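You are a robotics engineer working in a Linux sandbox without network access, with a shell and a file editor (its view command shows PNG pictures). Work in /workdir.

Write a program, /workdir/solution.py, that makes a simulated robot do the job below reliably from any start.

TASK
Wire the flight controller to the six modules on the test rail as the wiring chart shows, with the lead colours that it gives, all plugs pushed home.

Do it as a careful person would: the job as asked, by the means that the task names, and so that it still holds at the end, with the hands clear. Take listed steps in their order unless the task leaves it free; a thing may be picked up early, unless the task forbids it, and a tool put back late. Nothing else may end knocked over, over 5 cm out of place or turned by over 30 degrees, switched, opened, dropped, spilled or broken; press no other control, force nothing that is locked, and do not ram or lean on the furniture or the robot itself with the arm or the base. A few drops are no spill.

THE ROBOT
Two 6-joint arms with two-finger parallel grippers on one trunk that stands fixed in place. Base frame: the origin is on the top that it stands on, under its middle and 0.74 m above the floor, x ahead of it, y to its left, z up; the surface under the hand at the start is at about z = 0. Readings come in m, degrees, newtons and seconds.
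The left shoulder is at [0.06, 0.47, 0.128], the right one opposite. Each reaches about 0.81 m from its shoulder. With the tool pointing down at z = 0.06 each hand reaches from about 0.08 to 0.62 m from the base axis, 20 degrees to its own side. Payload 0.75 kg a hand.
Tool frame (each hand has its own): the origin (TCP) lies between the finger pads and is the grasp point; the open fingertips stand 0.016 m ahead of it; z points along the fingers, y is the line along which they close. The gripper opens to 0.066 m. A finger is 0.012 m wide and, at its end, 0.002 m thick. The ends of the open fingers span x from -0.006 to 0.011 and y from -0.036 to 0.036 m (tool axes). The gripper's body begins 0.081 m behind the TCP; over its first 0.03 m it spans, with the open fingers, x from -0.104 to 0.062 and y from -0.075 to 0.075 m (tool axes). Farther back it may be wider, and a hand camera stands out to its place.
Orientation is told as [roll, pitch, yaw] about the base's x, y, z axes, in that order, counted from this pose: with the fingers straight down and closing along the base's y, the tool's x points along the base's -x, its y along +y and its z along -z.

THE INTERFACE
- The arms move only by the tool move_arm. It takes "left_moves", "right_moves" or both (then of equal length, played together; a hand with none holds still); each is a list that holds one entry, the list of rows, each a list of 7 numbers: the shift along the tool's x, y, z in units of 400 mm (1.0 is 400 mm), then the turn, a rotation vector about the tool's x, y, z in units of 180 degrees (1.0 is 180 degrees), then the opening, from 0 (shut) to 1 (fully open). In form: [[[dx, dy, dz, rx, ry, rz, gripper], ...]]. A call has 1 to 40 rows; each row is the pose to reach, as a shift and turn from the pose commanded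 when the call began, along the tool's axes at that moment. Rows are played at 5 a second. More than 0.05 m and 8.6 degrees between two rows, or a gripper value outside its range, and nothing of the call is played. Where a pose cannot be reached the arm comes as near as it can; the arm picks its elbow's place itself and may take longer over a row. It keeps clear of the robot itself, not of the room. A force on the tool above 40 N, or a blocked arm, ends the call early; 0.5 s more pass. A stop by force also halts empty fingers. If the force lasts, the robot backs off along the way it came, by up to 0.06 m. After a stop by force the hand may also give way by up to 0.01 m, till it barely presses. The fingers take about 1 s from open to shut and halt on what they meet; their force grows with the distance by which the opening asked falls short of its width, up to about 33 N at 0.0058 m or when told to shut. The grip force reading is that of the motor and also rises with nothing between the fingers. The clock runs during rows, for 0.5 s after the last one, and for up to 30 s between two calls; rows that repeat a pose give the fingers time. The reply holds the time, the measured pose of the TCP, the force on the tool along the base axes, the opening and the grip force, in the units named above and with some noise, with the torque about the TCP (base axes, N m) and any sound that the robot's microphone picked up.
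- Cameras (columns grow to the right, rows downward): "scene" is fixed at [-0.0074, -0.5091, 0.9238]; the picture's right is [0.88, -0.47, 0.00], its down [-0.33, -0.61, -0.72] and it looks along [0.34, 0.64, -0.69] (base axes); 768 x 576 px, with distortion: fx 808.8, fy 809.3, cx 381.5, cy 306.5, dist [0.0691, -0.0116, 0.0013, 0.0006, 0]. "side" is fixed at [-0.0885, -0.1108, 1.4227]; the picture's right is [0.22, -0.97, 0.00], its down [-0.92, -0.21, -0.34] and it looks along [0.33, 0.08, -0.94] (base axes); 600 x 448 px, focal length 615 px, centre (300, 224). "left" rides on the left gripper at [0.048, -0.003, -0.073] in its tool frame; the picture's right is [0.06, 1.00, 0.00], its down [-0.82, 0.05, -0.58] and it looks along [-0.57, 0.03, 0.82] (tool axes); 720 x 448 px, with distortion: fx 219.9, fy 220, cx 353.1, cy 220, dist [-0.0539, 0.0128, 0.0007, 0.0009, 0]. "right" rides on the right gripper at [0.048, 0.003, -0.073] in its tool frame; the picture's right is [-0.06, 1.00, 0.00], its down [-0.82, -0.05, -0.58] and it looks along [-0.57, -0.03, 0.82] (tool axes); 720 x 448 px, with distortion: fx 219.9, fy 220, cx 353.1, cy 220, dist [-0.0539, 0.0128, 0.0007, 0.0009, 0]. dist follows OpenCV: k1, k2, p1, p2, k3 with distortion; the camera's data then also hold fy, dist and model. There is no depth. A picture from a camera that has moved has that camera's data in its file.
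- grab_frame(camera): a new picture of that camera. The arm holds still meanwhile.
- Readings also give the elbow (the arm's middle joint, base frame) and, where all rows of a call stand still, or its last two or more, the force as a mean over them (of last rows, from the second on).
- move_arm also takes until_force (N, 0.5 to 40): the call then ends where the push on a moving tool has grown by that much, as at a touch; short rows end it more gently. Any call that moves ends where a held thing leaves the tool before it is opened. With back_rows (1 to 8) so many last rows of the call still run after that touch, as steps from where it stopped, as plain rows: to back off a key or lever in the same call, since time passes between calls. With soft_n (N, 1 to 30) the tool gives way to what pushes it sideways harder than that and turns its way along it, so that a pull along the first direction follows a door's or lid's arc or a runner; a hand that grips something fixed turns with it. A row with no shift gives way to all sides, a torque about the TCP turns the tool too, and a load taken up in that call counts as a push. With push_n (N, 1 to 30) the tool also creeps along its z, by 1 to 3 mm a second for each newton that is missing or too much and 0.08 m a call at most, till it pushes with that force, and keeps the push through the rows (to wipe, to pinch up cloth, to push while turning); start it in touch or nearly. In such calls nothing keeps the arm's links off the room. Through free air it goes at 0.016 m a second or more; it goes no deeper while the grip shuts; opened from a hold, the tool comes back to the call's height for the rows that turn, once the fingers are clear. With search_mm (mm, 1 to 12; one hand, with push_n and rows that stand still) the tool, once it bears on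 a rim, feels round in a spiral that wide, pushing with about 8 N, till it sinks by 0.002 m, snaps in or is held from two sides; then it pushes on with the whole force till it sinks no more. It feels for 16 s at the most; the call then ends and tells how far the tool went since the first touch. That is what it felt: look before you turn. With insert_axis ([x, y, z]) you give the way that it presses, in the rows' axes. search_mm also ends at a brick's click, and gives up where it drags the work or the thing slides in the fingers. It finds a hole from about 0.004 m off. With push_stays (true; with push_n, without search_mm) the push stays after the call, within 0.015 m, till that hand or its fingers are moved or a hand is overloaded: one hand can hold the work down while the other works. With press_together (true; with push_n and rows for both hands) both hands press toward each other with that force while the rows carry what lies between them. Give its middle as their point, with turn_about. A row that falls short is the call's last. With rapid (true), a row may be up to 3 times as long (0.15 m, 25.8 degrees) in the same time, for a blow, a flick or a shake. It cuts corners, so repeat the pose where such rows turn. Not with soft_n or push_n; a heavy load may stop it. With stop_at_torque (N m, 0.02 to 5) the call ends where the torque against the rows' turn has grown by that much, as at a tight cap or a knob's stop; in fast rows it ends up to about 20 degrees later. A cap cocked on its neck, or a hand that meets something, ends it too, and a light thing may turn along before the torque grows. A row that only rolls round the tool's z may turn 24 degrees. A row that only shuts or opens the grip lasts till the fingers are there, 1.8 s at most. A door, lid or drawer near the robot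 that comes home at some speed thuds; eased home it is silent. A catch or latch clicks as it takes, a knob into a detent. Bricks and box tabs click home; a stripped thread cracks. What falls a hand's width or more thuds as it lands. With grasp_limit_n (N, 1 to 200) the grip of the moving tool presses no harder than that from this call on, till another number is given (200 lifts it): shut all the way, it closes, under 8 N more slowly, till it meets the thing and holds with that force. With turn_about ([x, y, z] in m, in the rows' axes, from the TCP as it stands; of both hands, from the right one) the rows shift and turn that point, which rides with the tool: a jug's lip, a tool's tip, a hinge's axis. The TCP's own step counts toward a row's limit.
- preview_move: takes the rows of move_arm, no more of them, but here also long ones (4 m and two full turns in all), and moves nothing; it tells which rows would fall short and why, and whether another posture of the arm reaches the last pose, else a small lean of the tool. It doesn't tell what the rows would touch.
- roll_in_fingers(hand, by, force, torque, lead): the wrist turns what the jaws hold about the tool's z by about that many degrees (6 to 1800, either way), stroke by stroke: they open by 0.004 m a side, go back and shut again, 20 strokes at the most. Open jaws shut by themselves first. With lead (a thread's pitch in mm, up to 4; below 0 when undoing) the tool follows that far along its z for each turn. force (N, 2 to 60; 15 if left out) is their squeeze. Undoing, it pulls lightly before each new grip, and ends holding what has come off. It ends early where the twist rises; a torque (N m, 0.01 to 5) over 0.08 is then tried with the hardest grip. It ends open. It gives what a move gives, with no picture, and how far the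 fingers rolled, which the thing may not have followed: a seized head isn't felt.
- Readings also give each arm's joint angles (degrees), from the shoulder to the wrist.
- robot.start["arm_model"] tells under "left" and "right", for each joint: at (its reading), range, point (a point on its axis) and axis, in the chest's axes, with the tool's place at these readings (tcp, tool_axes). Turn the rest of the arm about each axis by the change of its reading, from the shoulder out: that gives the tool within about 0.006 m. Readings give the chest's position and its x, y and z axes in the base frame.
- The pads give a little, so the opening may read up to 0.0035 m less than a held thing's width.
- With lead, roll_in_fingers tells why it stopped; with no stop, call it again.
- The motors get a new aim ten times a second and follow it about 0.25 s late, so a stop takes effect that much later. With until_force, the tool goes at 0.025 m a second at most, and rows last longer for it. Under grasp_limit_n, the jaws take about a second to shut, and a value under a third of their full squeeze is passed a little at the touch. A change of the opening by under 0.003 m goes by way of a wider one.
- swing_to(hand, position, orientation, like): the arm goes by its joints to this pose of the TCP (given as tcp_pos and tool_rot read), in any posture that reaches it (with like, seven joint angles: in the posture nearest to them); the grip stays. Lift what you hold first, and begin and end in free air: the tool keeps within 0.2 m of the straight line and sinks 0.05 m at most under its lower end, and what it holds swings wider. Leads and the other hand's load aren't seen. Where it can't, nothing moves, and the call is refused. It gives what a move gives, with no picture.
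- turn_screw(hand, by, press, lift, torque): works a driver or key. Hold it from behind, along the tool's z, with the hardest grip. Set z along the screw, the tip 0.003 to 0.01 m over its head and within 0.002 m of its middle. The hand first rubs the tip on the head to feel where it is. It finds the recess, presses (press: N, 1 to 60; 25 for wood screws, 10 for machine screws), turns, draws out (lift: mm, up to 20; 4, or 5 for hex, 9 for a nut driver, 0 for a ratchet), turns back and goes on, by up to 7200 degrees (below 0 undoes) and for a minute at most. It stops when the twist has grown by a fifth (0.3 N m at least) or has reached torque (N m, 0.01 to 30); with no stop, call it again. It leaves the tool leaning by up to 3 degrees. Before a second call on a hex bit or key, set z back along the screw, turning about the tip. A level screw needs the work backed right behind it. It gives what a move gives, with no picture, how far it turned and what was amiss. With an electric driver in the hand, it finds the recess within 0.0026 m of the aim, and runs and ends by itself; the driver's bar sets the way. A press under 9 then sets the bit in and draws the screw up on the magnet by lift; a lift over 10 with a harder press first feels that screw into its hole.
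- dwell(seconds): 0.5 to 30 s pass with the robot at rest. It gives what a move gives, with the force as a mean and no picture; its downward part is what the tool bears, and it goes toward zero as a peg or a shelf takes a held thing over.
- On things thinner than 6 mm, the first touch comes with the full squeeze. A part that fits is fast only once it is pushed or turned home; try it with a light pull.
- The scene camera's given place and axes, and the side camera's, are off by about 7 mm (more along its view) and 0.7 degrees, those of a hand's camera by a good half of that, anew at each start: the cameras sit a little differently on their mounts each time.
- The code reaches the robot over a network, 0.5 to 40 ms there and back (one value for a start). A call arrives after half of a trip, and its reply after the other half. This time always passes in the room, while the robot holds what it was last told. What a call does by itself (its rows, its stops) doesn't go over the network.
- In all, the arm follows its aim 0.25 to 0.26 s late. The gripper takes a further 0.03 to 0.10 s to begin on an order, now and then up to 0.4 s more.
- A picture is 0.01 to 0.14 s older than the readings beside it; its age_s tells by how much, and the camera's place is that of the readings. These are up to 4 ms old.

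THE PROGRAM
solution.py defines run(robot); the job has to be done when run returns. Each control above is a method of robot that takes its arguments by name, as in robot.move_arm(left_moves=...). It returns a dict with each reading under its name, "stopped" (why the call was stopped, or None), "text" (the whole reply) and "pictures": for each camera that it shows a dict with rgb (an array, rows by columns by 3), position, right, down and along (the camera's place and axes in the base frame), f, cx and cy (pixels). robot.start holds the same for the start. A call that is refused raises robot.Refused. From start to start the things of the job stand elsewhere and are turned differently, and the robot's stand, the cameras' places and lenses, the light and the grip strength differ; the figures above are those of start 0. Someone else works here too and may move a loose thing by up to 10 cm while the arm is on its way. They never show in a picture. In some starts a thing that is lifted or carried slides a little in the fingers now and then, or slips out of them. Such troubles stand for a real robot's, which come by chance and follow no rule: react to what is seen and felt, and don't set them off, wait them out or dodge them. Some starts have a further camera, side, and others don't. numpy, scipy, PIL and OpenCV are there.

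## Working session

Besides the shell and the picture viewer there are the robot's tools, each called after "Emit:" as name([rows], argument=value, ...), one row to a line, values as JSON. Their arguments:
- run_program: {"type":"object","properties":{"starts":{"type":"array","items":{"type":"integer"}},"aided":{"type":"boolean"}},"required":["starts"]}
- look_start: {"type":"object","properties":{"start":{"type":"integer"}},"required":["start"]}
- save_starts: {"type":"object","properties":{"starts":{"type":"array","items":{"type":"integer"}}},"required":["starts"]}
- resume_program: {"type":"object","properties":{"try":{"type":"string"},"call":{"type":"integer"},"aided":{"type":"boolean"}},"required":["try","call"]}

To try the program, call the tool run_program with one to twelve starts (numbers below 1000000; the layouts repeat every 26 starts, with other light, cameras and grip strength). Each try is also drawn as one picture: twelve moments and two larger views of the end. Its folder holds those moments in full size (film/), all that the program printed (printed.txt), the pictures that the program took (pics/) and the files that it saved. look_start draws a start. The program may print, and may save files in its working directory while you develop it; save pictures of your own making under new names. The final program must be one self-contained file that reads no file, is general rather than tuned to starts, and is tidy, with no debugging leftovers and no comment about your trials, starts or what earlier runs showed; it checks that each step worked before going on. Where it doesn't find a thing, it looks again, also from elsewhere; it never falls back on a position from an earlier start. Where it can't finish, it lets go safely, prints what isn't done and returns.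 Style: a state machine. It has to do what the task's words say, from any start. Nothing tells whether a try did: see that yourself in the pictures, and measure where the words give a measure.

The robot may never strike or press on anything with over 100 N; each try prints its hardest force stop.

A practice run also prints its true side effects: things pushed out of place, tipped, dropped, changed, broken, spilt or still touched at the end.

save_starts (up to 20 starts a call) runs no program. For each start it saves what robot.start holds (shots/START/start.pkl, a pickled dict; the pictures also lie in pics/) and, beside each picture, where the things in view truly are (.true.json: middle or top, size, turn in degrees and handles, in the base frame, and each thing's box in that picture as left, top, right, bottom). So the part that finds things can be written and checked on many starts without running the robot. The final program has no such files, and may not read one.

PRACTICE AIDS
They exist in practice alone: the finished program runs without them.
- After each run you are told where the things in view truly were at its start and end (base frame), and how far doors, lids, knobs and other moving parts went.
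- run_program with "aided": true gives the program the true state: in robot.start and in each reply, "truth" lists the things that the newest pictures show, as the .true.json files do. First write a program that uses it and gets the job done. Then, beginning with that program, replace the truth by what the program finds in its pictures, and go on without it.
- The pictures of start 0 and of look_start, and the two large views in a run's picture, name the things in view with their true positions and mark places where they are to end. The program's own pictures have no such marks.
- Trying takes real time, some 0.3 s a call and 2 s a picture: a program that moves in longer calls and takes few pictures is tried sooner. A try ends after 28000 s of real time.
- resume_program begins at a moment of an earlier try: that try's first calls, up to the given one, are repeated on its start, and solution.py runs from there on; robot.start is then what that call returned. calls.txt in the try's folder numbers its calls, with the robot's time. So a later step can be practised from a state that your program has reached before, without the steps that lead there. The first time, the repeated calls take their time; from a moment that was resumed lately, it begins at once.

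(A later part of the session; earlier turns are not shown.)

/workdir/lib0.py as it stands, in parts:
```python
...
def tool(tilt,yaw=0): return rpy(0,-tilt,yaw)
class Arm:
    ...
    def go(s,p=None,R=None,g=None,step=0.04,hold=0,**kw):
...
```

```bash
cd /workdir && cat > mont.py <<'EOF'
import sys, cv2, numpy as np
# mont.py out cols scale crop(x0,y0,x1,y1 or -) files...
out,cols,sc,crop=sys.argv[1],int(sys.argv[2]),float(sys.argv[3]),sys.argv[4]
ims=[]
for f in sys.argv[5:]:
    im=cv2.imread(f)
    if crop!='-':
        x0,y0,x1,y1=map(int,crop.split(',')); im=im[y0:y1,x0:x1]
    im=cv2.resize(im,None,fx=sc,fy=sc,interpolation=cv2.INTER_CUBIC if sc>1 else cv2.INTER_AREA)
    cv2.putText(im,f.split('/')[-1][:-4],(4,14),0,0.5,(0,255,255),1)
    ims.append(im)
h=max(i.shape[0] for i in ims); w=max(i.shape[1] for i in ims)
ims=[np.pad(i,((0,h-i.shape[0]),(0,w-i.shape[1]),(0,0))) for i in ims]
while len(ims)%cols: ims.append(ims[0]*0)
cv2.imwrite(out,np.vstack([np.hstack(ims[k:k+cols]) for k in range(0,len(ims),cols)]))
EOF
P=runs/003_start15/pics; python3 mont.py tmp/a.png 2 1 - $P/002_left.png $P/004_left.png $P/006_left.png $P/009_left.png $P/012_left.png $P/010_scene.png
```

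```text
(no output)
```

View /workdir/tmp/a.png

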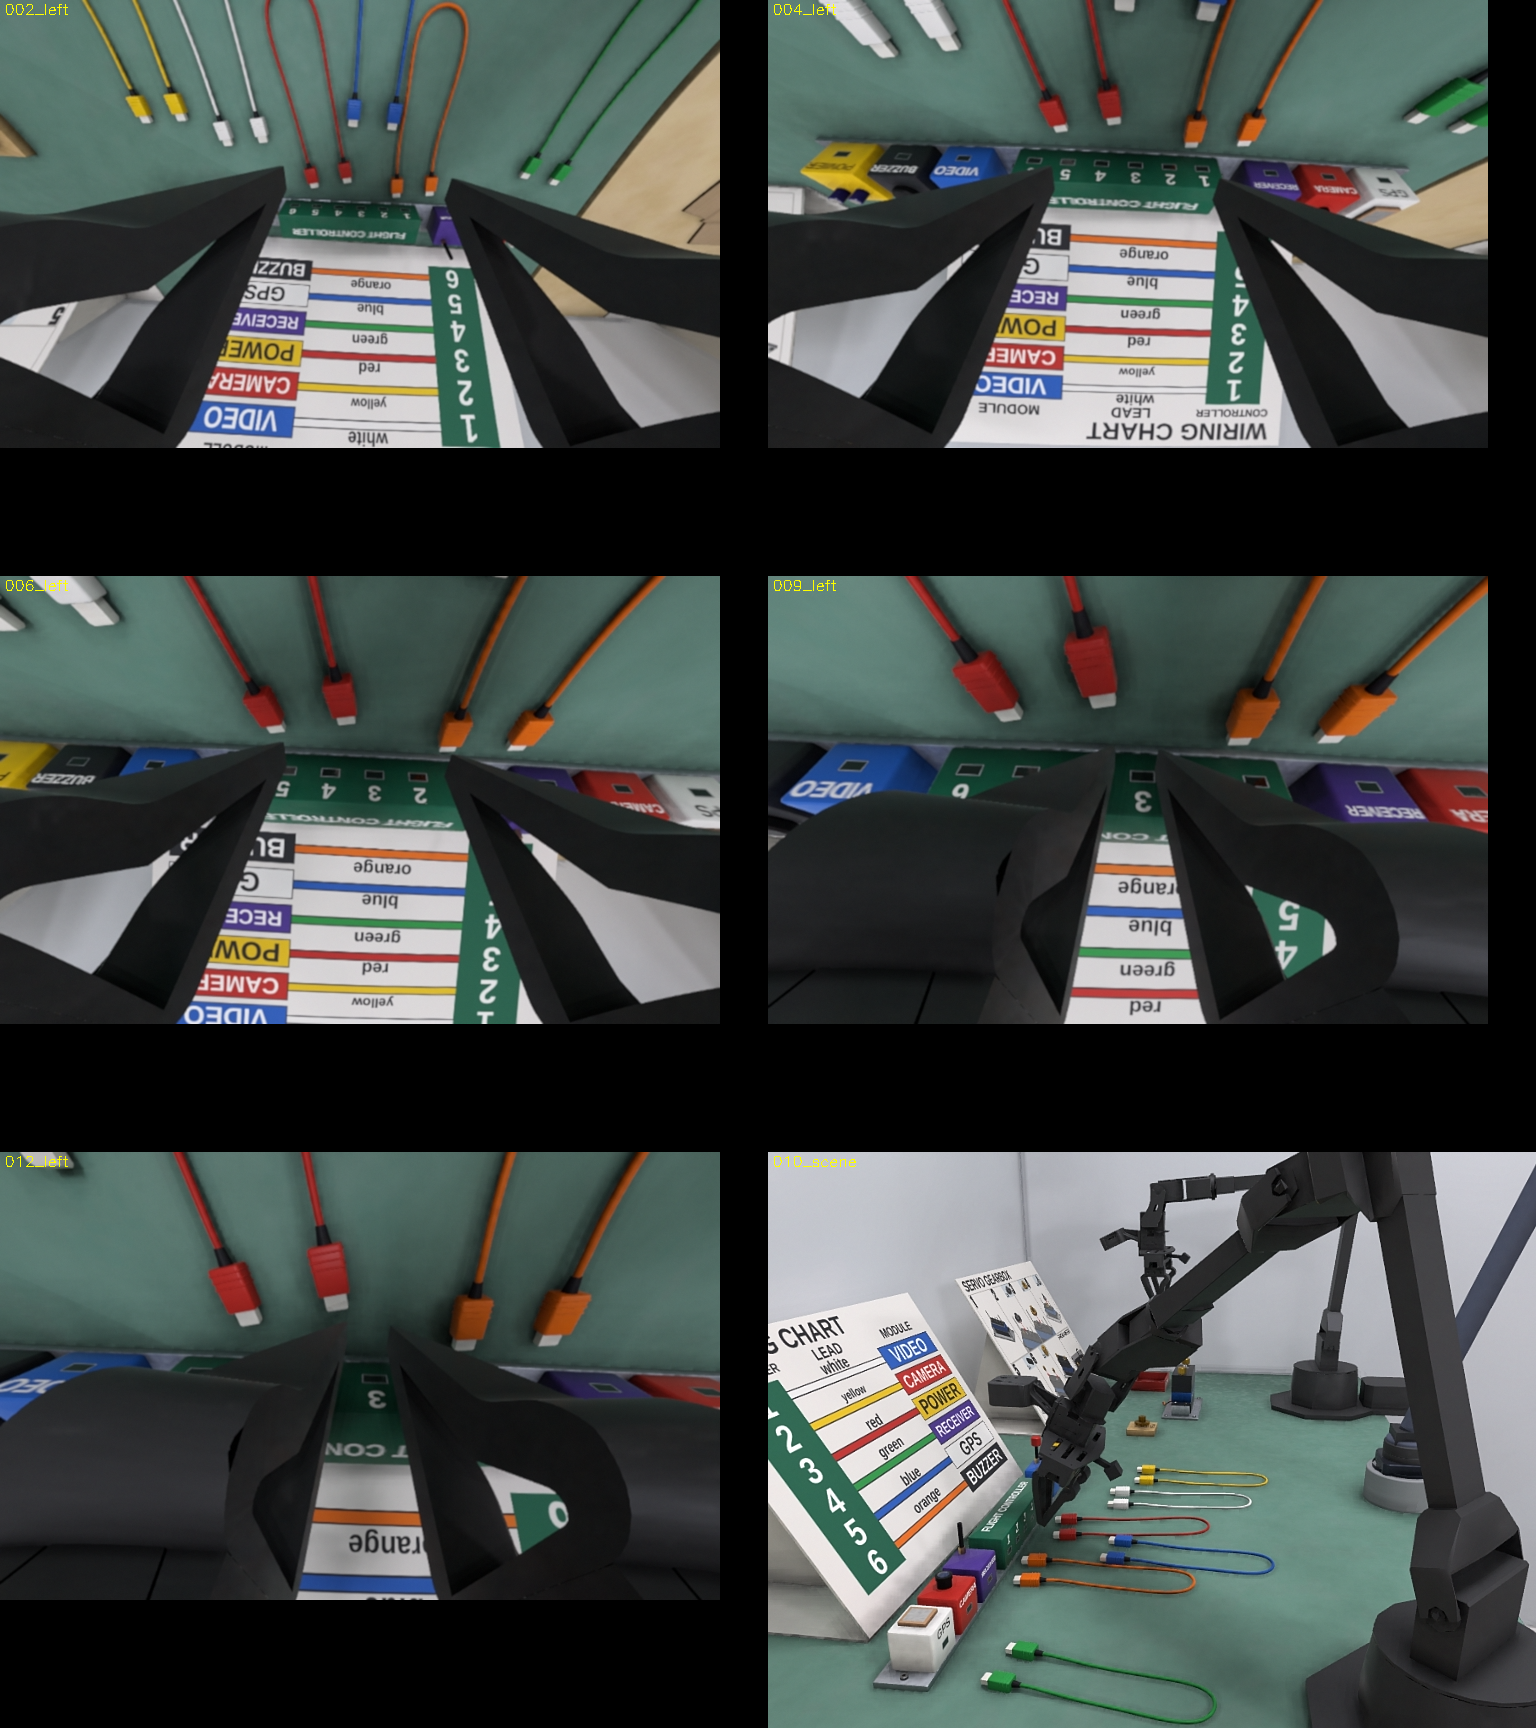

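```bash
cd /workdir && cat lib0.py > solution.py; cat >> solution.py <<'EOF'
def run(robot):
    L=Arm(robot,'left')
    log=[]
    def snap():
        r=robot.grab_frame(camera='left'); p=r['pictures']['left']
        log.append(dict(pic=p,p=L.p,R=L.R,q=L.last['left_joint angles'],op=L.op,truth=r.get('truth'),F=L.F))
    L.go([0.36,0.42,0.2],tool(0),hold=2); snap()
    for y in (0.45,0.36,0.27,0.2,0.13,0.04,0.0):
        L.go([0.47,y,0.09],tool(30),hold=2); snap()
    for y in (0.0,0.06,0.14,0.2,0.27,0.335,0.40,0.45):
        L.go([0.455,y,0.055],tool(30),hold=2); snap()
    for y in (0.45,0.3,0.2,0.1):
        L.go([0.50,y,0.13],tool(10),hold=2); snap()
    for y in (0.1,0.2,0.3,0.4):
        L.go([0.40,y,0.20],tool(20),hold=2); snap()
    L.go([0.40,0.236,0.08],tool(0),hold=2); snap()
    L.go([0.39,0.236,0.035],tool(0),hold=2); snap()
    L.go([0.375,0.236,0.035],tool(25),hold=2); snap()
    L.go([0.38,0.236,0.06],tool(0),hold=2)
    L.go([0.358,0.265,0.035],tool(10,80),hold=2); snap()
    L.go([0.34,0.236,0.045],tool(0,130),hold=2); snap()
    L.go([0.34,0.236,0.12],tool(0,0),hold=2)
    for g in (1,0.8,0.6,0.5,0.4,0.3,0.2,0.1,0):
        L.go([0.34,0.236,0.2],tool(50,0),g=g,hold=4); snap()
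    pickle.dump(log,open('log.pkl','wb'))
EOF
```

```text
(no output)
```

Emit:
run_program(starts=[15,18], aided=true)

```text
start 15: the program ran to its end; ended at 71 s after 78 calls; force stops 0; side effects: none; picture: runs/004_start15/film.png
truly, at the start (base frame, m): blue signal lead middle [0.256, 0.217, 0.002]; blue signal plug middle [0.358, 0.236, 0.005], turned -92.0 degrees; blue signal plug middle [0.357, 0.192, 0.005], turned -92.0 degrees; yellow signal lead middle [0.256, -0.034, 0.002]; yellow signal plug middle [0.356, -0.006, 0.005], turned -86.0 degrees; yellow signal plug middle [0.359, -0.049, 0.005], turned -86.0 degrees; green signal lead middle [0.311, 0.454, 0.002]; green signal plug middle [0.414, 0.46, 0.005], turned -99.0 degrees; green signal plug middle [0.408, 0.417, 0.005], turned -99.0 degrees; white signal lead middle [0.28, 0.051, 0.002]; white signal plug middle [0.378, 0.085, 0.005], turned -83.0 degrees; white signal plug middle [0.383, 0.041, 0.005], turned -83.0 degrees; orange signal lead middle [0.342, 0.271, 0.002]; orange signal plug middle [0.44, 0.295, 0.005], turned -83.0 degrees; orange signal plug middle [0.445, 0.252, 0.005], turned -83.0 degrees; red signal lead middle [0.332, 0.142, 0.002]
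truly, at the end (base frame, m): blue signal lead middle [0.256, 0.217, 0.002]; blue signal plug middle [0.358, 0.236, 0.005], turned -92.0 degrees; blue signal plug middle [0.357, 0.192, 0.005], turned -92.0 degrees; yellow signal lead middle [0.256, -0.034, 0.002]; yellow signal plug middle [0.356, -0.006, 0.005], turned -86.0 degrees; yellow signal plug middle [0.359, -0.049, 0.005], turned -86.0 degrees; green signal lead middle [0.311, 0.454, 0.002]; green signal plug middle [0.414, 0.46, 0.005], turned -99.0 degrees; green signal plug middle [0.408, 0.417, 0.005], turned -99.0 degrees; white signal lead middle [0.28, 0.051, 0.002]; white signal plug middle [0.378, 0.085, 0.005], turned -83.0 degrees; white signal plug middle [0.383, 0.041, 0.005], turned -83.0 degrees; orange signal lead middle [0.342, 0.271, 0.002]; orange signal plug middle [0.44, 0.295, 0.005], turned -83.0 degrees; orange signal plug middle [0.445, 0.252, 0.005], turned -83.0 degrees; red signal lead middle [0.332, 0.142, 0.002]
 -3.4] op 0.066 t 30.1 real 0.8 None []
go left [0.4 0.1 0.2] err mm [ 1.9 -2.  -9.7] rot [1.1 0.9 0.1] F [ 5.2 -6.9  2. ] op 0.066 t 31.8 real 0.9 None []
go left [0.4 0.2 0.2] err mm [ 1.9 -0.6 -6. ] rot [0.8 0.6 0.2] F [ 4.9 -4.8  1.1] op 0.066 t 33.4 real 0.8 None []
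go left [0.4 0.3 0.2] err mm [ 2.5 -0.2 -3.3] rot [0.4 0.6 0.1] F [ 5.3 -3.3  1.3] op 0.066 t 35.0 real 0.9 None []
go left [0.4 0.4 0.2] err mm [ 1.6 -0.7 -1.6] rot [-0.   0.7  0.1] F [ 4.7 -1.6  2.2] op 0.066 t 36.5 real 0.8 None []
go left [0.4   0.236 0.08 ] err mm [-1.3  1.9  0. ] rot [ 0.   0.1 -0.1] F [-5.2  4.  -1.1] op 0.066 t 38.7 real 1.1 None []
go left [0.39  0.236 0.035] err mm [ 2.1 -0.3  3.9] rot [-0.3 -0.3 -0. ] F [ 2.3 -1.4  2.8] op 0.066 t 40.0 real 0.7 None []
go left [0.375 0.236 0.035] err mm [ 2.1  0.4 -3.7] rot [0.5 0.7 0. ] F [ 4.4 -3.8 -1.7] op 0.066 t 41.8 real 0.8 None []
go left [0.38  0.236 0.06 ] err mm [-1.   0.9  0.1] rot [ 0.   0.1 -0.1] F [-4.5  2.6  0.1] op 0.066 t 43.5 real 0.7 None []
go left [0.358 0.265 0.035] err mm [ 2.3 -1.3  1.2] rot [-0.2 -0.3 -0.1] F [ 1.8 -0.7  0.8] op 0.066 t 46.9 real 1.3 None []
go left [0.34  0.236 0.045] err mm [ 2.1  1.1 -3.8] rot [ 0.7  0.4 -0.4] F [ 3.9 -4.1 -2.5] op 0.066 t 49.4 real 1.2 None []
go left [0.34  0.236 0.12 ] err mm [-1.1  1.9 -8.3] rot [0.8 0.9 0.3] F [ 0.  -0.1 -4.1] op 0.066 t 54.2 real 1.9 None []
go left [0.34  0.236 0.2  ] err mm [ 1.7 -1.7 -1.9] rot [0.2 0.2 0. ] F [ 1.7 -4.6  0.7] op 0.066 t 57.1 real 1.7 None []
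go left [0.34  0.236 0.2  ] err mm [ 1.9 -0.7 -2. ] rot [ 0.1 -0.   0.2] F [ 3.1 -4.5  1.4] op 0.0532 t 58.9 real 0.8 None []
go left [0.34  0.236 0.2  ] err mm [ 1.4  0.2 -2. ] rot [ 0.4 -0.   0.3] F [ 1.1 -0.6 -2. ] op 0.04 t 60.6 real 0.7 None []
go left [0.34  0.236 0.2  ] err mm [ 1.7 -0.5 -2.2] rot [ 0.4 -0.   0.1] F [ 1.5 -3.5  0.2] op 0.0329 t 62.4 real 0.8 None []
go left [0.34  0.236 0.2  ] err mm [ 1.6 -0.4 -2.2] rot [ 0.4 -0.   0.1] F [ 1.9 -1.6 -0.4] op 0.0259 t 64.2 real 0.7 None []
go left [0.34  0.236 0.2  ] err mm [ 1.5 -0.2 -2.2] rot [ 0.4 -0.   0.1] F [ 1.5 -2.5 -0.9] op 0.0202 t 65.9 real 0.8 None []
go left [0.34  0.236 0.2  ] err mm [ 1.4 -0.2 -2.1] rot [ 0.4 -0.   0.1] F [-0.2 -0.6  0.2] op 0.0128 t 67.7 real 0.7 None []
go left [0.34  0.236 0.2  ] err mm [ 1.4 -0.2 -2.1] rot [ 0.4 -0.   0.1] F [ 2.  -1.  -0.7] op 0.006 t 69.5 real 0.6 None []
go left [0.34  0.236 0.2  ] err mm [ 1.3 -0.1 -2. ] rot [ 0.4 -0.   0.1] F [ 1.2 -1.6 -1.1] op 0.0 t 71.2 real 0.7 None []

start 18: the program ran to its end; ended at 73 s after 78 calls; force stops 0; side effects: none; picture: runs/004_start18/film.png
truly, at the start (base frame, m): blue signal lead middle [0.261, 0.214, 0.002]; blue signal plug middle [0.363, 0.233, 0.005], turned -92.0 degrees; blue signal plug middle [0.362, 0.189, 0.005], turned -92.0 degrees; yellow signal lead middle [0.294, -0.068, 0.002]; yellow signal plug middle [0.397, -0.054, 0.005], turned -94.0 degrees; yellow signal plug middle [0.393, -0.098, 0.005], turned -94.0 degrees; green signal lead middle [0.227, 0.352, 0.003]; green signal plug middle [0.304, 0.426, 0.005], turned -58.0 degrees; green signal plug middle [0.322, 0.385, 0.005], turned -58.0 degrees; white signal lead middle [0.262, 0.059, 0.002]; white signal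 plug middle [0.359, 0.094, 0.005], turned -83.0 degrees; white signal plug middle [0.365, 0.05, 0.005], turned -83.0 degrees; orange signal lead middle [0.295, 0.346, 0.002]; orange signal plug middle [0.398, 0.362, 0.005], turned -93.0 degrees; orange signal plug middle [0.394, 0.318, 0.005], turned -93.0 degrees; red signal lead middle [0.343, 0.155, 0.002]
truly, at the end (base frame, m): blue signal lead middle [0.261, 0.214, 0.002]; blue signal plug middle [0.363, 0.233, 0.005], turned -92.0 degrees; blue signal plug middle [0.362, 0.189, 0.005], turned -92.0 degrees; yellow signal lead middle [0.294, -0.068, 0.002]; yellow signal plug middle [0.397, -0.054, 0.005], turned -94.0 degrees; yellow signal plug middle [0.393, -0.098, 0.005], turned -94.0 degrees; green signal lead middle [0.227, 0.352, 0.003]; green signal plug middle [0.304, 0.426, 0.005], turned -58.0 degrees; green signal plug middle [0.322, 0.385, 0.005], turned -58.0 degrees; white signal lead middle [0.262, 0.059, 0.002]; white signal plug middle [0.359, 0.094, 0.005], turned -83.0 degrees; white signal plug middle [0.365, 0.05, 0.005], turned -83.0 degrees; orange signal lead middle [0.295, 0.346, 0.002]; orange signal plug middle [0.398, 0.362, 0.005], turned -93.0 degrees; orange signal plug middle [0.394, 0.318, 0.005], turned -93.0 degrees; red signal lead middle [0.343, 0.155, 0.002]
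op 0.0657 t 30.8 real 0.8 None []
go left [0.4 0.1 0.2] err mm [  1.4  -2.1 -11.9] rot [ 1.4  0.9 -0.2] F [ 4.6 -7.7  1.4] op 0.0657 t 32.6 real 0.9 None []
go left [0.4 0.2 0.2] err mm [ 2.2 -0.1 -8.1] rot [0.9 0.8 0. ] F [ 5.2 -5.   0.8] op 0.0657 t 34.2 real 0.8 None []
go left [0.4 0.3 0.2] err mm [ 1.6 -0.9 -5.7] rot [0.6 0.8 0. ] F [ 4.7 -3.1  0.6] op 0.0657 t 35.9 real 0.8 None []
go left [0.4 0.4 0.2] err mm [-1.3 -0.5 -4.3] rot [ 0.1  0.8 -0.2] F [ 5.5 -2.2  1.4] op 0.0657 t 37.5 real 1.0 None []
go left [0.4   0.236 0.08 ] err mm [-0.8  1.5 -0.2] rot [ 0.3  0.3 -0.2] F [-4.3  2.6 -0.3] op 0.0657 t 39.7 real 1.2 None []
go left [0.39  0.236 0.035] err mm [2.9 0.5 3.2] rot [-0.  -0.1 -0.2] F [ 0.4 -1.   3. ] op 0.0657 t 41.1 real 0.7 None []
go left [0.375 0.236 0.035] err mm [ 0.7  0.3 -4.5] rot [0.6 0.7 0.3] F [ 4.7 -2.9 -3.4] op 0.0657 t 42.9 real 0.9 None []
go left [0.38  0.236 0.06 ] err mm [-1.7  0.1  0. ] rot [-0.1  0.1 -0.3] F [-4.3  3.  -0.9] op 0.0657 t 44.7 real 0.9 None []
go left [0.358 0.265 0.035] err mm [ 1.4 -1.   1.7] rot [-0.1  0.1 -0.2] F [ 1.1 -0.7  0.4] op 0.0657 t 48.0 real 1.6 None []
go left [0.34  0.236 0.045] err mm [ 0.7  1.8 -4.8] rot [ 0.9  0.8 -0.2] F [ 5.1 -4.1 -0.7] op 0.0657 t 50.7 real 1.0 None []
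go left [0.34  0.236 0.12 ] err mm [-0.9  1.2 -8.2] rot [1.  0.8 0.3] F [ 1.3 -1.7 -2. ] op 0.0657 t 55.5 real 1.7 None []
go left [0.34  0.236 0.2  ] err mm [ 0.7 -0.2 -2.6] rot [0.5 0.2 0.1] F [ 1.3 -2.9 -0.5] op 0.0657 t 58.4 real 1.2 None []
go left [0.34  0.236 0.2  ] err mm [ 0.5 -0.2 -2.7] rot [0.4 0.2 0.2] F [ 2.9 -1.3 -0.5] op 0.0529 t 60.2 real 0.9 None []
go left [0.34  0.236 0.2  ] err mm [ 0.3 -0.1 -2.7] rot [0.3 0.2 0.2] F [ 1.8 -2.9  0.4] op 0.04 t 62.0 real 0.9 None []
go left [0.34  0.236 0.2  ] err mm [ 0.3 -0.3 -2.6] rot [ 0.5  0.2 -0.1] F [ 0.9 -2.2 -1.1] op 0.0331 t 63.9 real 0.9 None []
go left [0.34  0.236 0.2  ] err mm [ 0.2 -0.2 -2.7] rot [ 0.5  0.2 -0.1] F [ 1.4 -2.3  0. ] op 0.026 t 65.7 real 0.8 None []
go left [0.34  0.236 0.2  ] err mm [ 0.2  0.  -2.7] rot [ 0.6  0.2 -0. ] F [ 0.6 -1.9  0.7] op 0.02 t 67.5 real 0.7 None []
go left [0.34  0.236 0.2  ] err mm [ 0.2  0.  -2.7] rot [ 0.6  0.2 -0. ] F [ 1.3 -2.4 -0.3] op 0.013 t 69.3 real 0.7 None []
go left [0.34  0.236 0.2  ] err mm [ 0.2  0.1 -2.7] rot [ 0.6  0.2 -0. ] F [ 1.2 -2.   0.3] op 0.0061 t 71.1 real 0.7 None []
go left [0.34  0.236 0.2  ] err mm [ 0.1  0.3 -2.7] rot [ 0.6  0.2 -0.1] F [ 1.  -2.5 -0.3] op 0.0 t 72.9 real 0.9 None []
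```

```bash
cd /workdir; ls runs runs/*/ 
```

```text
runs:
003_start15
004_start15
004_start18

runs/003_start15/:
calls.txt
film
film.png
pics
printed.txt
solution.py

runs/004_start15/:
calls.txt
film
film.png
log.pkl
pics
printed.txt
solution.py

runs/004_start18/:
calls.txt
film
film.png
log.pkl
pics
printed.txt
solution.py
```

```bash
cd /workdir && python3 -c "
import pickle, cv2, numpy as np
log=pickle.load(open('runs/004_start15/log.pkl','rb'))
def im(i): return log[i]['pic']['rgb'][::-1,::-1,::-1]
def crop(i,x0,y0,x1,y1,s): return cv2.resize(im(i)[y0:y1,x0:x1],None,fx=s,fy=s,interpolation=cv2.INTER_CUBIC)
cv2.imwrite('tmp/a.png',np.vstack([crop(11,110,220,610,400,3),crop(14,110,220,610,400,3),crop(9,110,220,610,400,3)]))
cv2.imwrite('tmp/b.png',np.vstack([np.hstack([crop(25,200,250,520,448,2.4),crop(26,200,250,520,448,2.4)]),np.hstack([crop(27,200,250,520,448,2.4),crop(28,200,250,520,448,2.4)])]))
"
```

```text
(no output)
```

View /workdir/tmp/a.png

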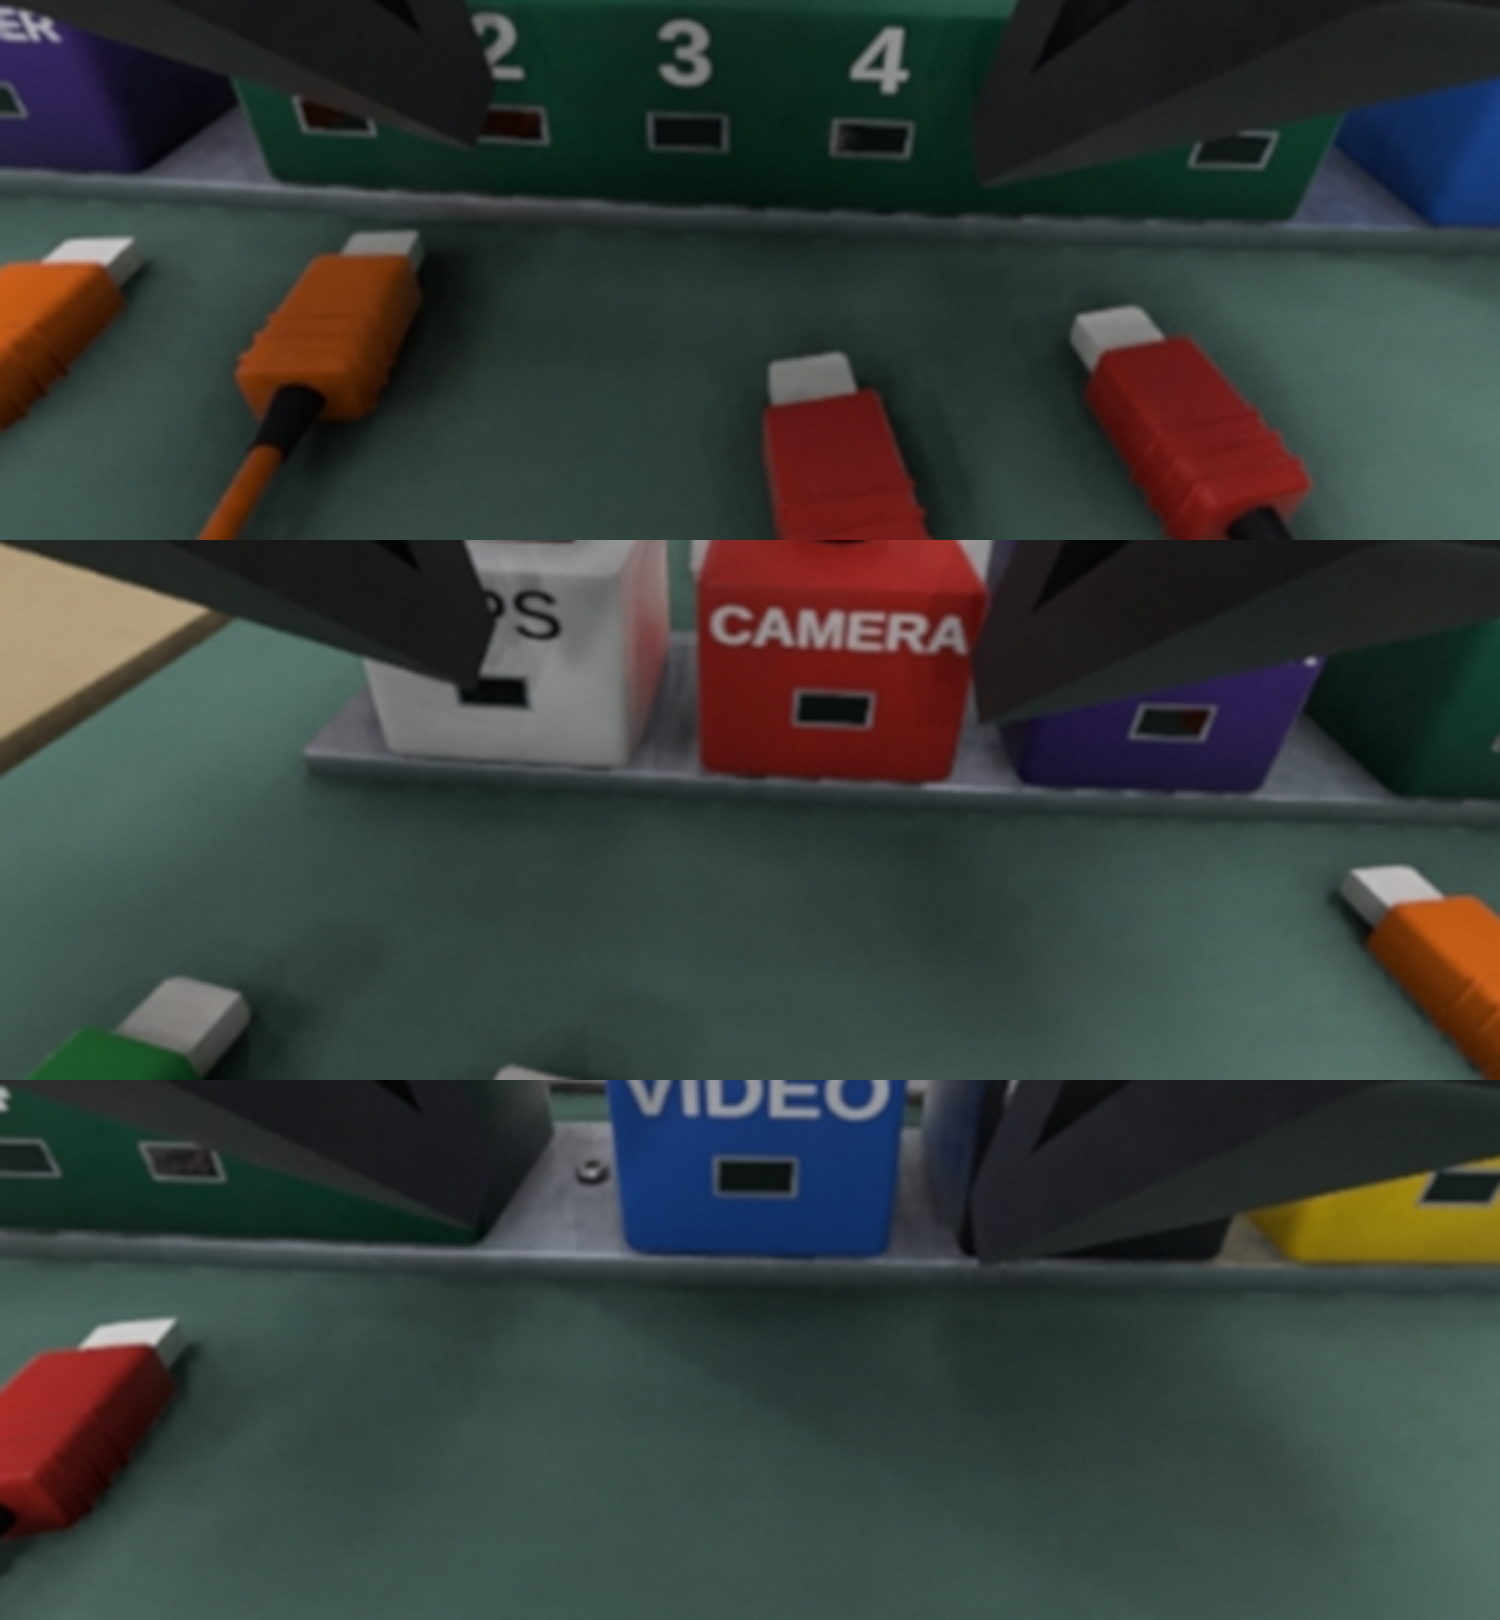

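View /workdir/tmp/b.png

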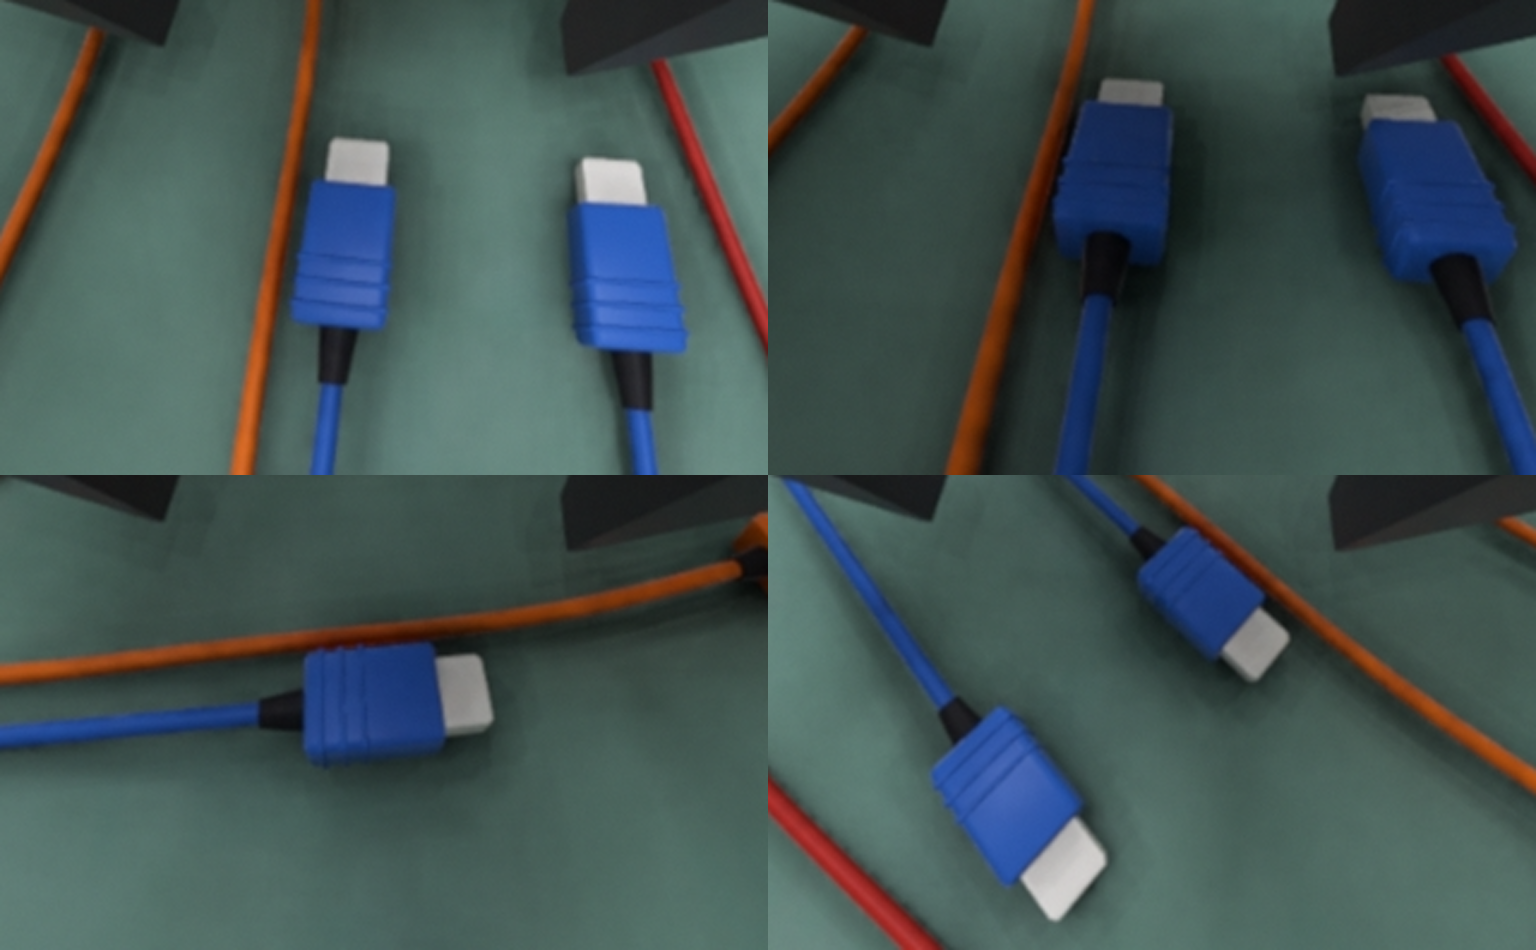

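```bash
cd /workdir && cat > geo.py <<'EOF'
import numpy as np, cv2
from scipy.spatial.transform import Rotation as Rot
def camR(p):
    R=np.stack([p['right'],p['down'],p['along']],1); u,_,v=np.linalg.svd(R); return u@v
def Kof(p): return np.array([[p['f'],0,p['cx']],[0,p.get('fy',p['f']),p['cy']],[0,0,1.]])
def projc(p,Xc):
    x=Xc[...,0]/Xc[...,2]; y=Xc[...,1]/Xc[...,2]
    if 'dist' in p:
        k1,k2,p1,p2,k3=p['dist']; r2=x*x+y*y; g=1+k1*r2+k2*r2*r2+k3*r2**3
        x,y=x*g+2*p1*x*y+p2*(r2+2*x*x), y*g+p1*(r2+2*y*y)+2*p2*x*y
    return np.stack([p['cx']+p['f']*x, p['cy']+p.get('fy',p['f'])*y],-1)
def rays(p,uv):
    n=cv2.undistortPointsIter(np.asarray(uv,float).reshape(-1,1,2),Kof(p),np.array(p.get('dist',np.zeros(5))),None,None,(3,30,1e-9))[:,0]
    return np.c_[n,np.ones(len(n))]
EOF
cat > sfm.py <<'EOF'
import pickle, sys
from geo import *
from scipy.optimize import least_squares
from scipy.sparse import lil_matrix
run=sys.argv[1]
log=pickle.load(open(f'runs/{run}/log.pkl','rb'))[:24]
P=[l['pic'] for l in log]
g=np.array([p['rgb'].max(2) for p in P])
fm=(np.percentile(g,90,axis=0)<75).astype('u1'); fm=cv2.dilate(cv2.morphologyEx(fm,cv2.MORPH_OPEN,np.ones((3,3))),np.ones((11,11)))
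sift=cv2.SIFT_create(contrastThreshold=0.025,enable_precise_upscale=True)
F=[]
for p in P:
    k,d=sift.detectAndCompute(cv2.cvtColor(p['rgb'],cv2.COLOR_RGB2GRAY),1-fm)
    keep=[i for i,x in enumerate(k) if x.size<9]
    uv=np.array([k[i].pt for i in keep]); F.append((uv,d[keep],rays(p,uv)))
R0=[camR(p) for p in P]; C0=[p['position'] for p in P]
par={}
def find(a):
    while par.setdefault(a,a)!=a: a=par[a]
    return a
bf=cv2.BFMatcher()
for i in range(24):
  for j in range(i+1,24):
    b=C0[j]-C0[i]
    if np.linalg.norm(b)>0.16: continue
    ms=[m for m,n in bf.knnMatch(F[i][1],F[j][1],2) if m.distance<0.72*n.distance]
    a=np.array([F[i][2][m.queryIdx] for m in ms])@R0[i].T; c=np.array([F[j][2][m.trainIdx] for m in ms])@R0[j].T
    n=np.cross(b,a); n/=np.linalg.norm(n,axis=1)[:,None]
    ok=np.abs((n*c).sum(1))/np.linalg.norm(c,axis=1)<0.03
    ms=[m for m,o in zip(ms,ok) if o]
    for m in ms: par[find((i,m.queryIdx))]=find((j,m.trainIdx))
tr={}
for a in list(par): tr.setdefault(find(a),[]).append(a)
T=[t for t in tr.values() if len(t)>=3 and len({a[0] for a in t})==len(t)]
def tri(t,R,C):
    A=np.zeros((3,3));b=np.zeros(3)
    for i,k in t:
        d=R[i]@F[i][2][k]; d/=np.linalg.norm(d); M=np.eye(3)-np.outer(d,d); A+=M; b+=M@C[i]
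    return np.linalg.solve(A+1e-9*np.eye(3),b)
X=np.array([tri(t,R0,C0) for t in T])
ok=[np.max([np.linalg.norm(projc(P[i],R0[i].T@(x-C0[i]))-F[i][0][k]) for i,k in t])<12 and 0.25<x[0]<0.9 for t,x in zip(T,X)]
T=[t for t,o in zip(T,ok) if o]; X=X[ok]; print(len(T),'tracks')
R0=np.array(R0);C0=np.array(C0)
x=np.r_[np.zeros(24*6),X.ravel()]
ci=np.array([i for t in T for i,k in t]); pi=np.array([n for n,t in enumerate(T) for _ in t]); uv=np.array([F[i][0][k] for t in T for i,k in t])
def unpack(x):
    c=x[:144].reshape(24,6); return Rot.from_rotvec(c[:,:3]).as_matrix()@R0, C0+c[:,3:], x[144:].reshape(-1,3)
def res(x):
    R,C,X=unpack(x)
    return (projc(P[0],np.einsum('nji,nj->ni',R[ci],X[pi]-C[ci]))-uv)
import scipy.sparse as sp, scipy.sparse.linalg as spl
for it in range(30):
    r=res(x); e=np.linalg.norm(r,axis=1); s=max(0.4,4*0.8**it); w=1/(1+(e/s)**2)
    rows=[];cols=[];vals=[]
    for k in range(9):
        d=np.zeros_like(x)
        if k<6: d[k:144:6]=1e-6; col=ci*6+k
        else: d[144+k-6::3]=1e-6; col=144+pi*3+k-6
        J=(res(x+d)-r)/1e-6
        for a in range(2): rows.append(np.arange(len(ci))*2+a); cols.append(col); vals.append(J[:,a]*np.sqrt(w))
    J=sp.csr_matrix((np.concatenate(vals),(np.concatenate(rows),np.concatenate(cols))),shape=(2*len(ci),len(x)))
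    pr=np.r_[np.tile([(0.3/0.1)**2]*3+[(0.3/0.005)**2]*3,24),np.zeros(len(x)-144)]
    x=x-spl.spsolve((J.T@J+sp.diags(pr+10)).tocsc(),J.T@(r*np.sqrt(w)[:,None]).ravel()+pr*x)
R,C,X=unpack(x); e=np.linalg.norm(res(x),axis=1)
print('median',np.median(e),(e<1).mean())
for i in range(24): print(i,(e[ci==i]<1).sum(),np.round(log[i]['p'],3),np.round(np.degrees(x[6*i:6*i+3]),2),np.round(x[6*i+3:6*i+6]*1000,1))
good=np.array([e[pi==n].max()<1 for n in range(len(T))])
pickle.dump((R,C,X[good],fm),open(f'tmp/sfm_{run}.pkl','wb'))
EOF
python3 sfm.py 004_start15; python3 sfm.py 004_start18
```

```text
842 tracks
median 0.12076289818603568 0.9810631987223363
0 55 [0.362 0.42  0.203] [-1.02 -0.51 -0.94] [-1.8  1.5 -4.2]
1 80 [0.472 0.449 0.093] [-0.3  -0.39 -0.89] [0.5 0.9 1.7]
2 156 [0.467 0.361 0.088] [-0.46 -0.11 -1.19] [0.2 0.3 2.2]
3 268 [0.468 0.271 0.089] [-0.43  0.09 -1.35] [ 0.1 -0.2  1.8]
4 285 [0.468 0.202 0.089] [-0.36  0.14 -1.4 ] [ 0.  -0.2  1.3]
5 363 [0.468 0.132 0.088] [-0.31  0.13 -1.47] [ 0.3 -0.4  0.7]
6 276 [0.469 0.042 0.087] [-0.19  0.09 -1.53] [ 1.  -0.6 -0.1]
7 251 [0.47  0.001 0.087] [-0.14  0.04 -1.56] [ 1.1 -0.6 -0.4]
8 208 [0.462 0.003 0.058] [-0.15  0.1  -1.54] [ 1.  -0.6 -0.3]
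9 169 [0.456 0.061 0.042] [-0.25  0.23 -1.49] [ 0.5 -0.3  0.1]
10 270 [0.456 0.14  0.045] [-0.34  0.3  -1.47] [-0.1  0.   0.9]
11 178 [0.456 0.2   0.048] [-0.39  0.27 -1.44] [-0.2 -0.1  1.2]
12 185 [0.456 0.269 0.05 ] [-0.47  0.22 -1.37] [-0.5 -0.1  1.9]
13 114 [0.455 0.333 0.05 ] [-0.54  0.12 -1.31] [-0.4 -0.   2.2]
14 64 [0.456 0.399 0.051] [-0.48 -0.08 -1.14] [-0.2  0.2  2.7]
15 50 [0.456 0.449 0.051] [-0.35 -0.27 -0.87] [0.2 0.4 2.3]
16 17 [0.498 0.448 0.127] [-0.92 -0.89 -0.89] [-1.7  1.9 -4.9]
17 106 [0.497 0.3   0.129] [-0.77 -0.23 -1.02] [-0.6  0.4 -2. ]
18 123 [0.498 0.2   0.128] [-0.75 -0.21 -1.13] [-0.5 -0.  -2.6]
19 153 [0.499 0.099 0.129] [-0.72 -0.08 -1.18] [-0.3 -0.6 -3. ]
20 304 [0.402 0.098 0.19 ] [-0.47 -0.04 -1.36] [ 0.1 -1.4 -1.2]
21 290 [0.402 0.199 0.194] [-0.49 -0.04 -1.35] [ 0.1 -0.9 -0.5]
22 212 [0.402 0.3   0.197] [-0.54 -0.13 -1.27] [ 0.5 -0.4  0.1]
23 123 [0.402 0.399 0.198] [-0.54 -0.29 -1.12] [0.8 0.8 0.3]
833 tracks
median 0.1095593292747299 0.9765441751368257
0 69 [0.359 0.419 0.203] [-1.5   0.73  0.44] [-1.2 -1.6  2.1]
1 23 [0.471 0.448 0.091] [-1.6   0.31  1.27] [ 1.1 -1.1 -0.6]
2 111 [0.468 0.361 0.088] [-1.26  0.74  1.2 ] [ 0.6  0.8 -0.2]
3 221 [0.468 0.271 0.09 ] [-0.91  0.94  1.21] [0.1 1.3 0. ]
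4 256 [0.469 0.202 0.089] [-0.72  1.03  1.15] [ 0.2  1.  -0.1]
5 295 [0.468 0.132 0.089] [-0.57  1.17  1.03] [ 0.   0.8 -0.4]
6 319 [0.47  0.042 0.089] [-0.44  1.29  0.73] [-0.   0.1 -0.5]
7 278 [ 0.469 -0.001  0.086] [-0.41  1.38  0.46] [ 0.1 -0.6 -0.3]
8 253 [0.463 0.002 0.061] [-0.33  1.28  0.71] [ 0.4 -0.2 -0.9]
9 162 [0.456 0.063 0.038] [-0.38  1.12  1.08] [ 0.5  0.8 -0.9]
10 170 [0.455 0.141 0.044] [-0.47  1.03  1.27] [ 0.4  1.6 -0.8]
11 166 [0.455 0.201 0.046] [-0.55  0.94  1.38] [ 0.5  2.  -0.4]
12 136 [0.454 0.271 0.048] [-0.71  0.87  1.42] [ 0.6  1.9 -0.2]
13 70 [0.456 0.334 0.049] [-0.99  0.7   1.4 ] [ 0.9  1.7 -0.3]
14 60 [0.455 0.399 0.05 ] [-1.26  0.64  1.36] [ 1.1  1.  -0.5]
15 16 [0.455 0.447 0.05 ] [-1.51  0.4   1.47] [ 1.2 -0.4 -0.3]
16 6 [0.499 0.448 0.13 ] [-1.01 -0.17  0.94] [ 0.4 -4.3 -3.7]
17 54 [0.497 0.299 0.128] [-1.29  1.07  0.68] [-0.2 -1.6  2.1]
18 65 [0.499 0.2   0.129] [-0.99  1.13  0.51] [-0.5 -1.3  1.8]
19 111 [0.499 0.1   0.128] [-0.76  1.46  0.11] [-0.2 -1.5  2.2]
20 298 [0.401 0.098 0.188] [-0.45  1.4   0.39] [-1.8 -0.   0.4]
21 258 [0.402 0.2   0.192] [-0.75  1.36  0.52] [-1.6  0.5  0.5]
22 218 [0.402 0.299 0.194] [-1.14  1.18  0.53] [-1.6 -0.2  0.3]
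23 132 [0.399 0.4   0.196] [-1.62  0.83  0.46] [-0.9 -0.7  0.5]
```

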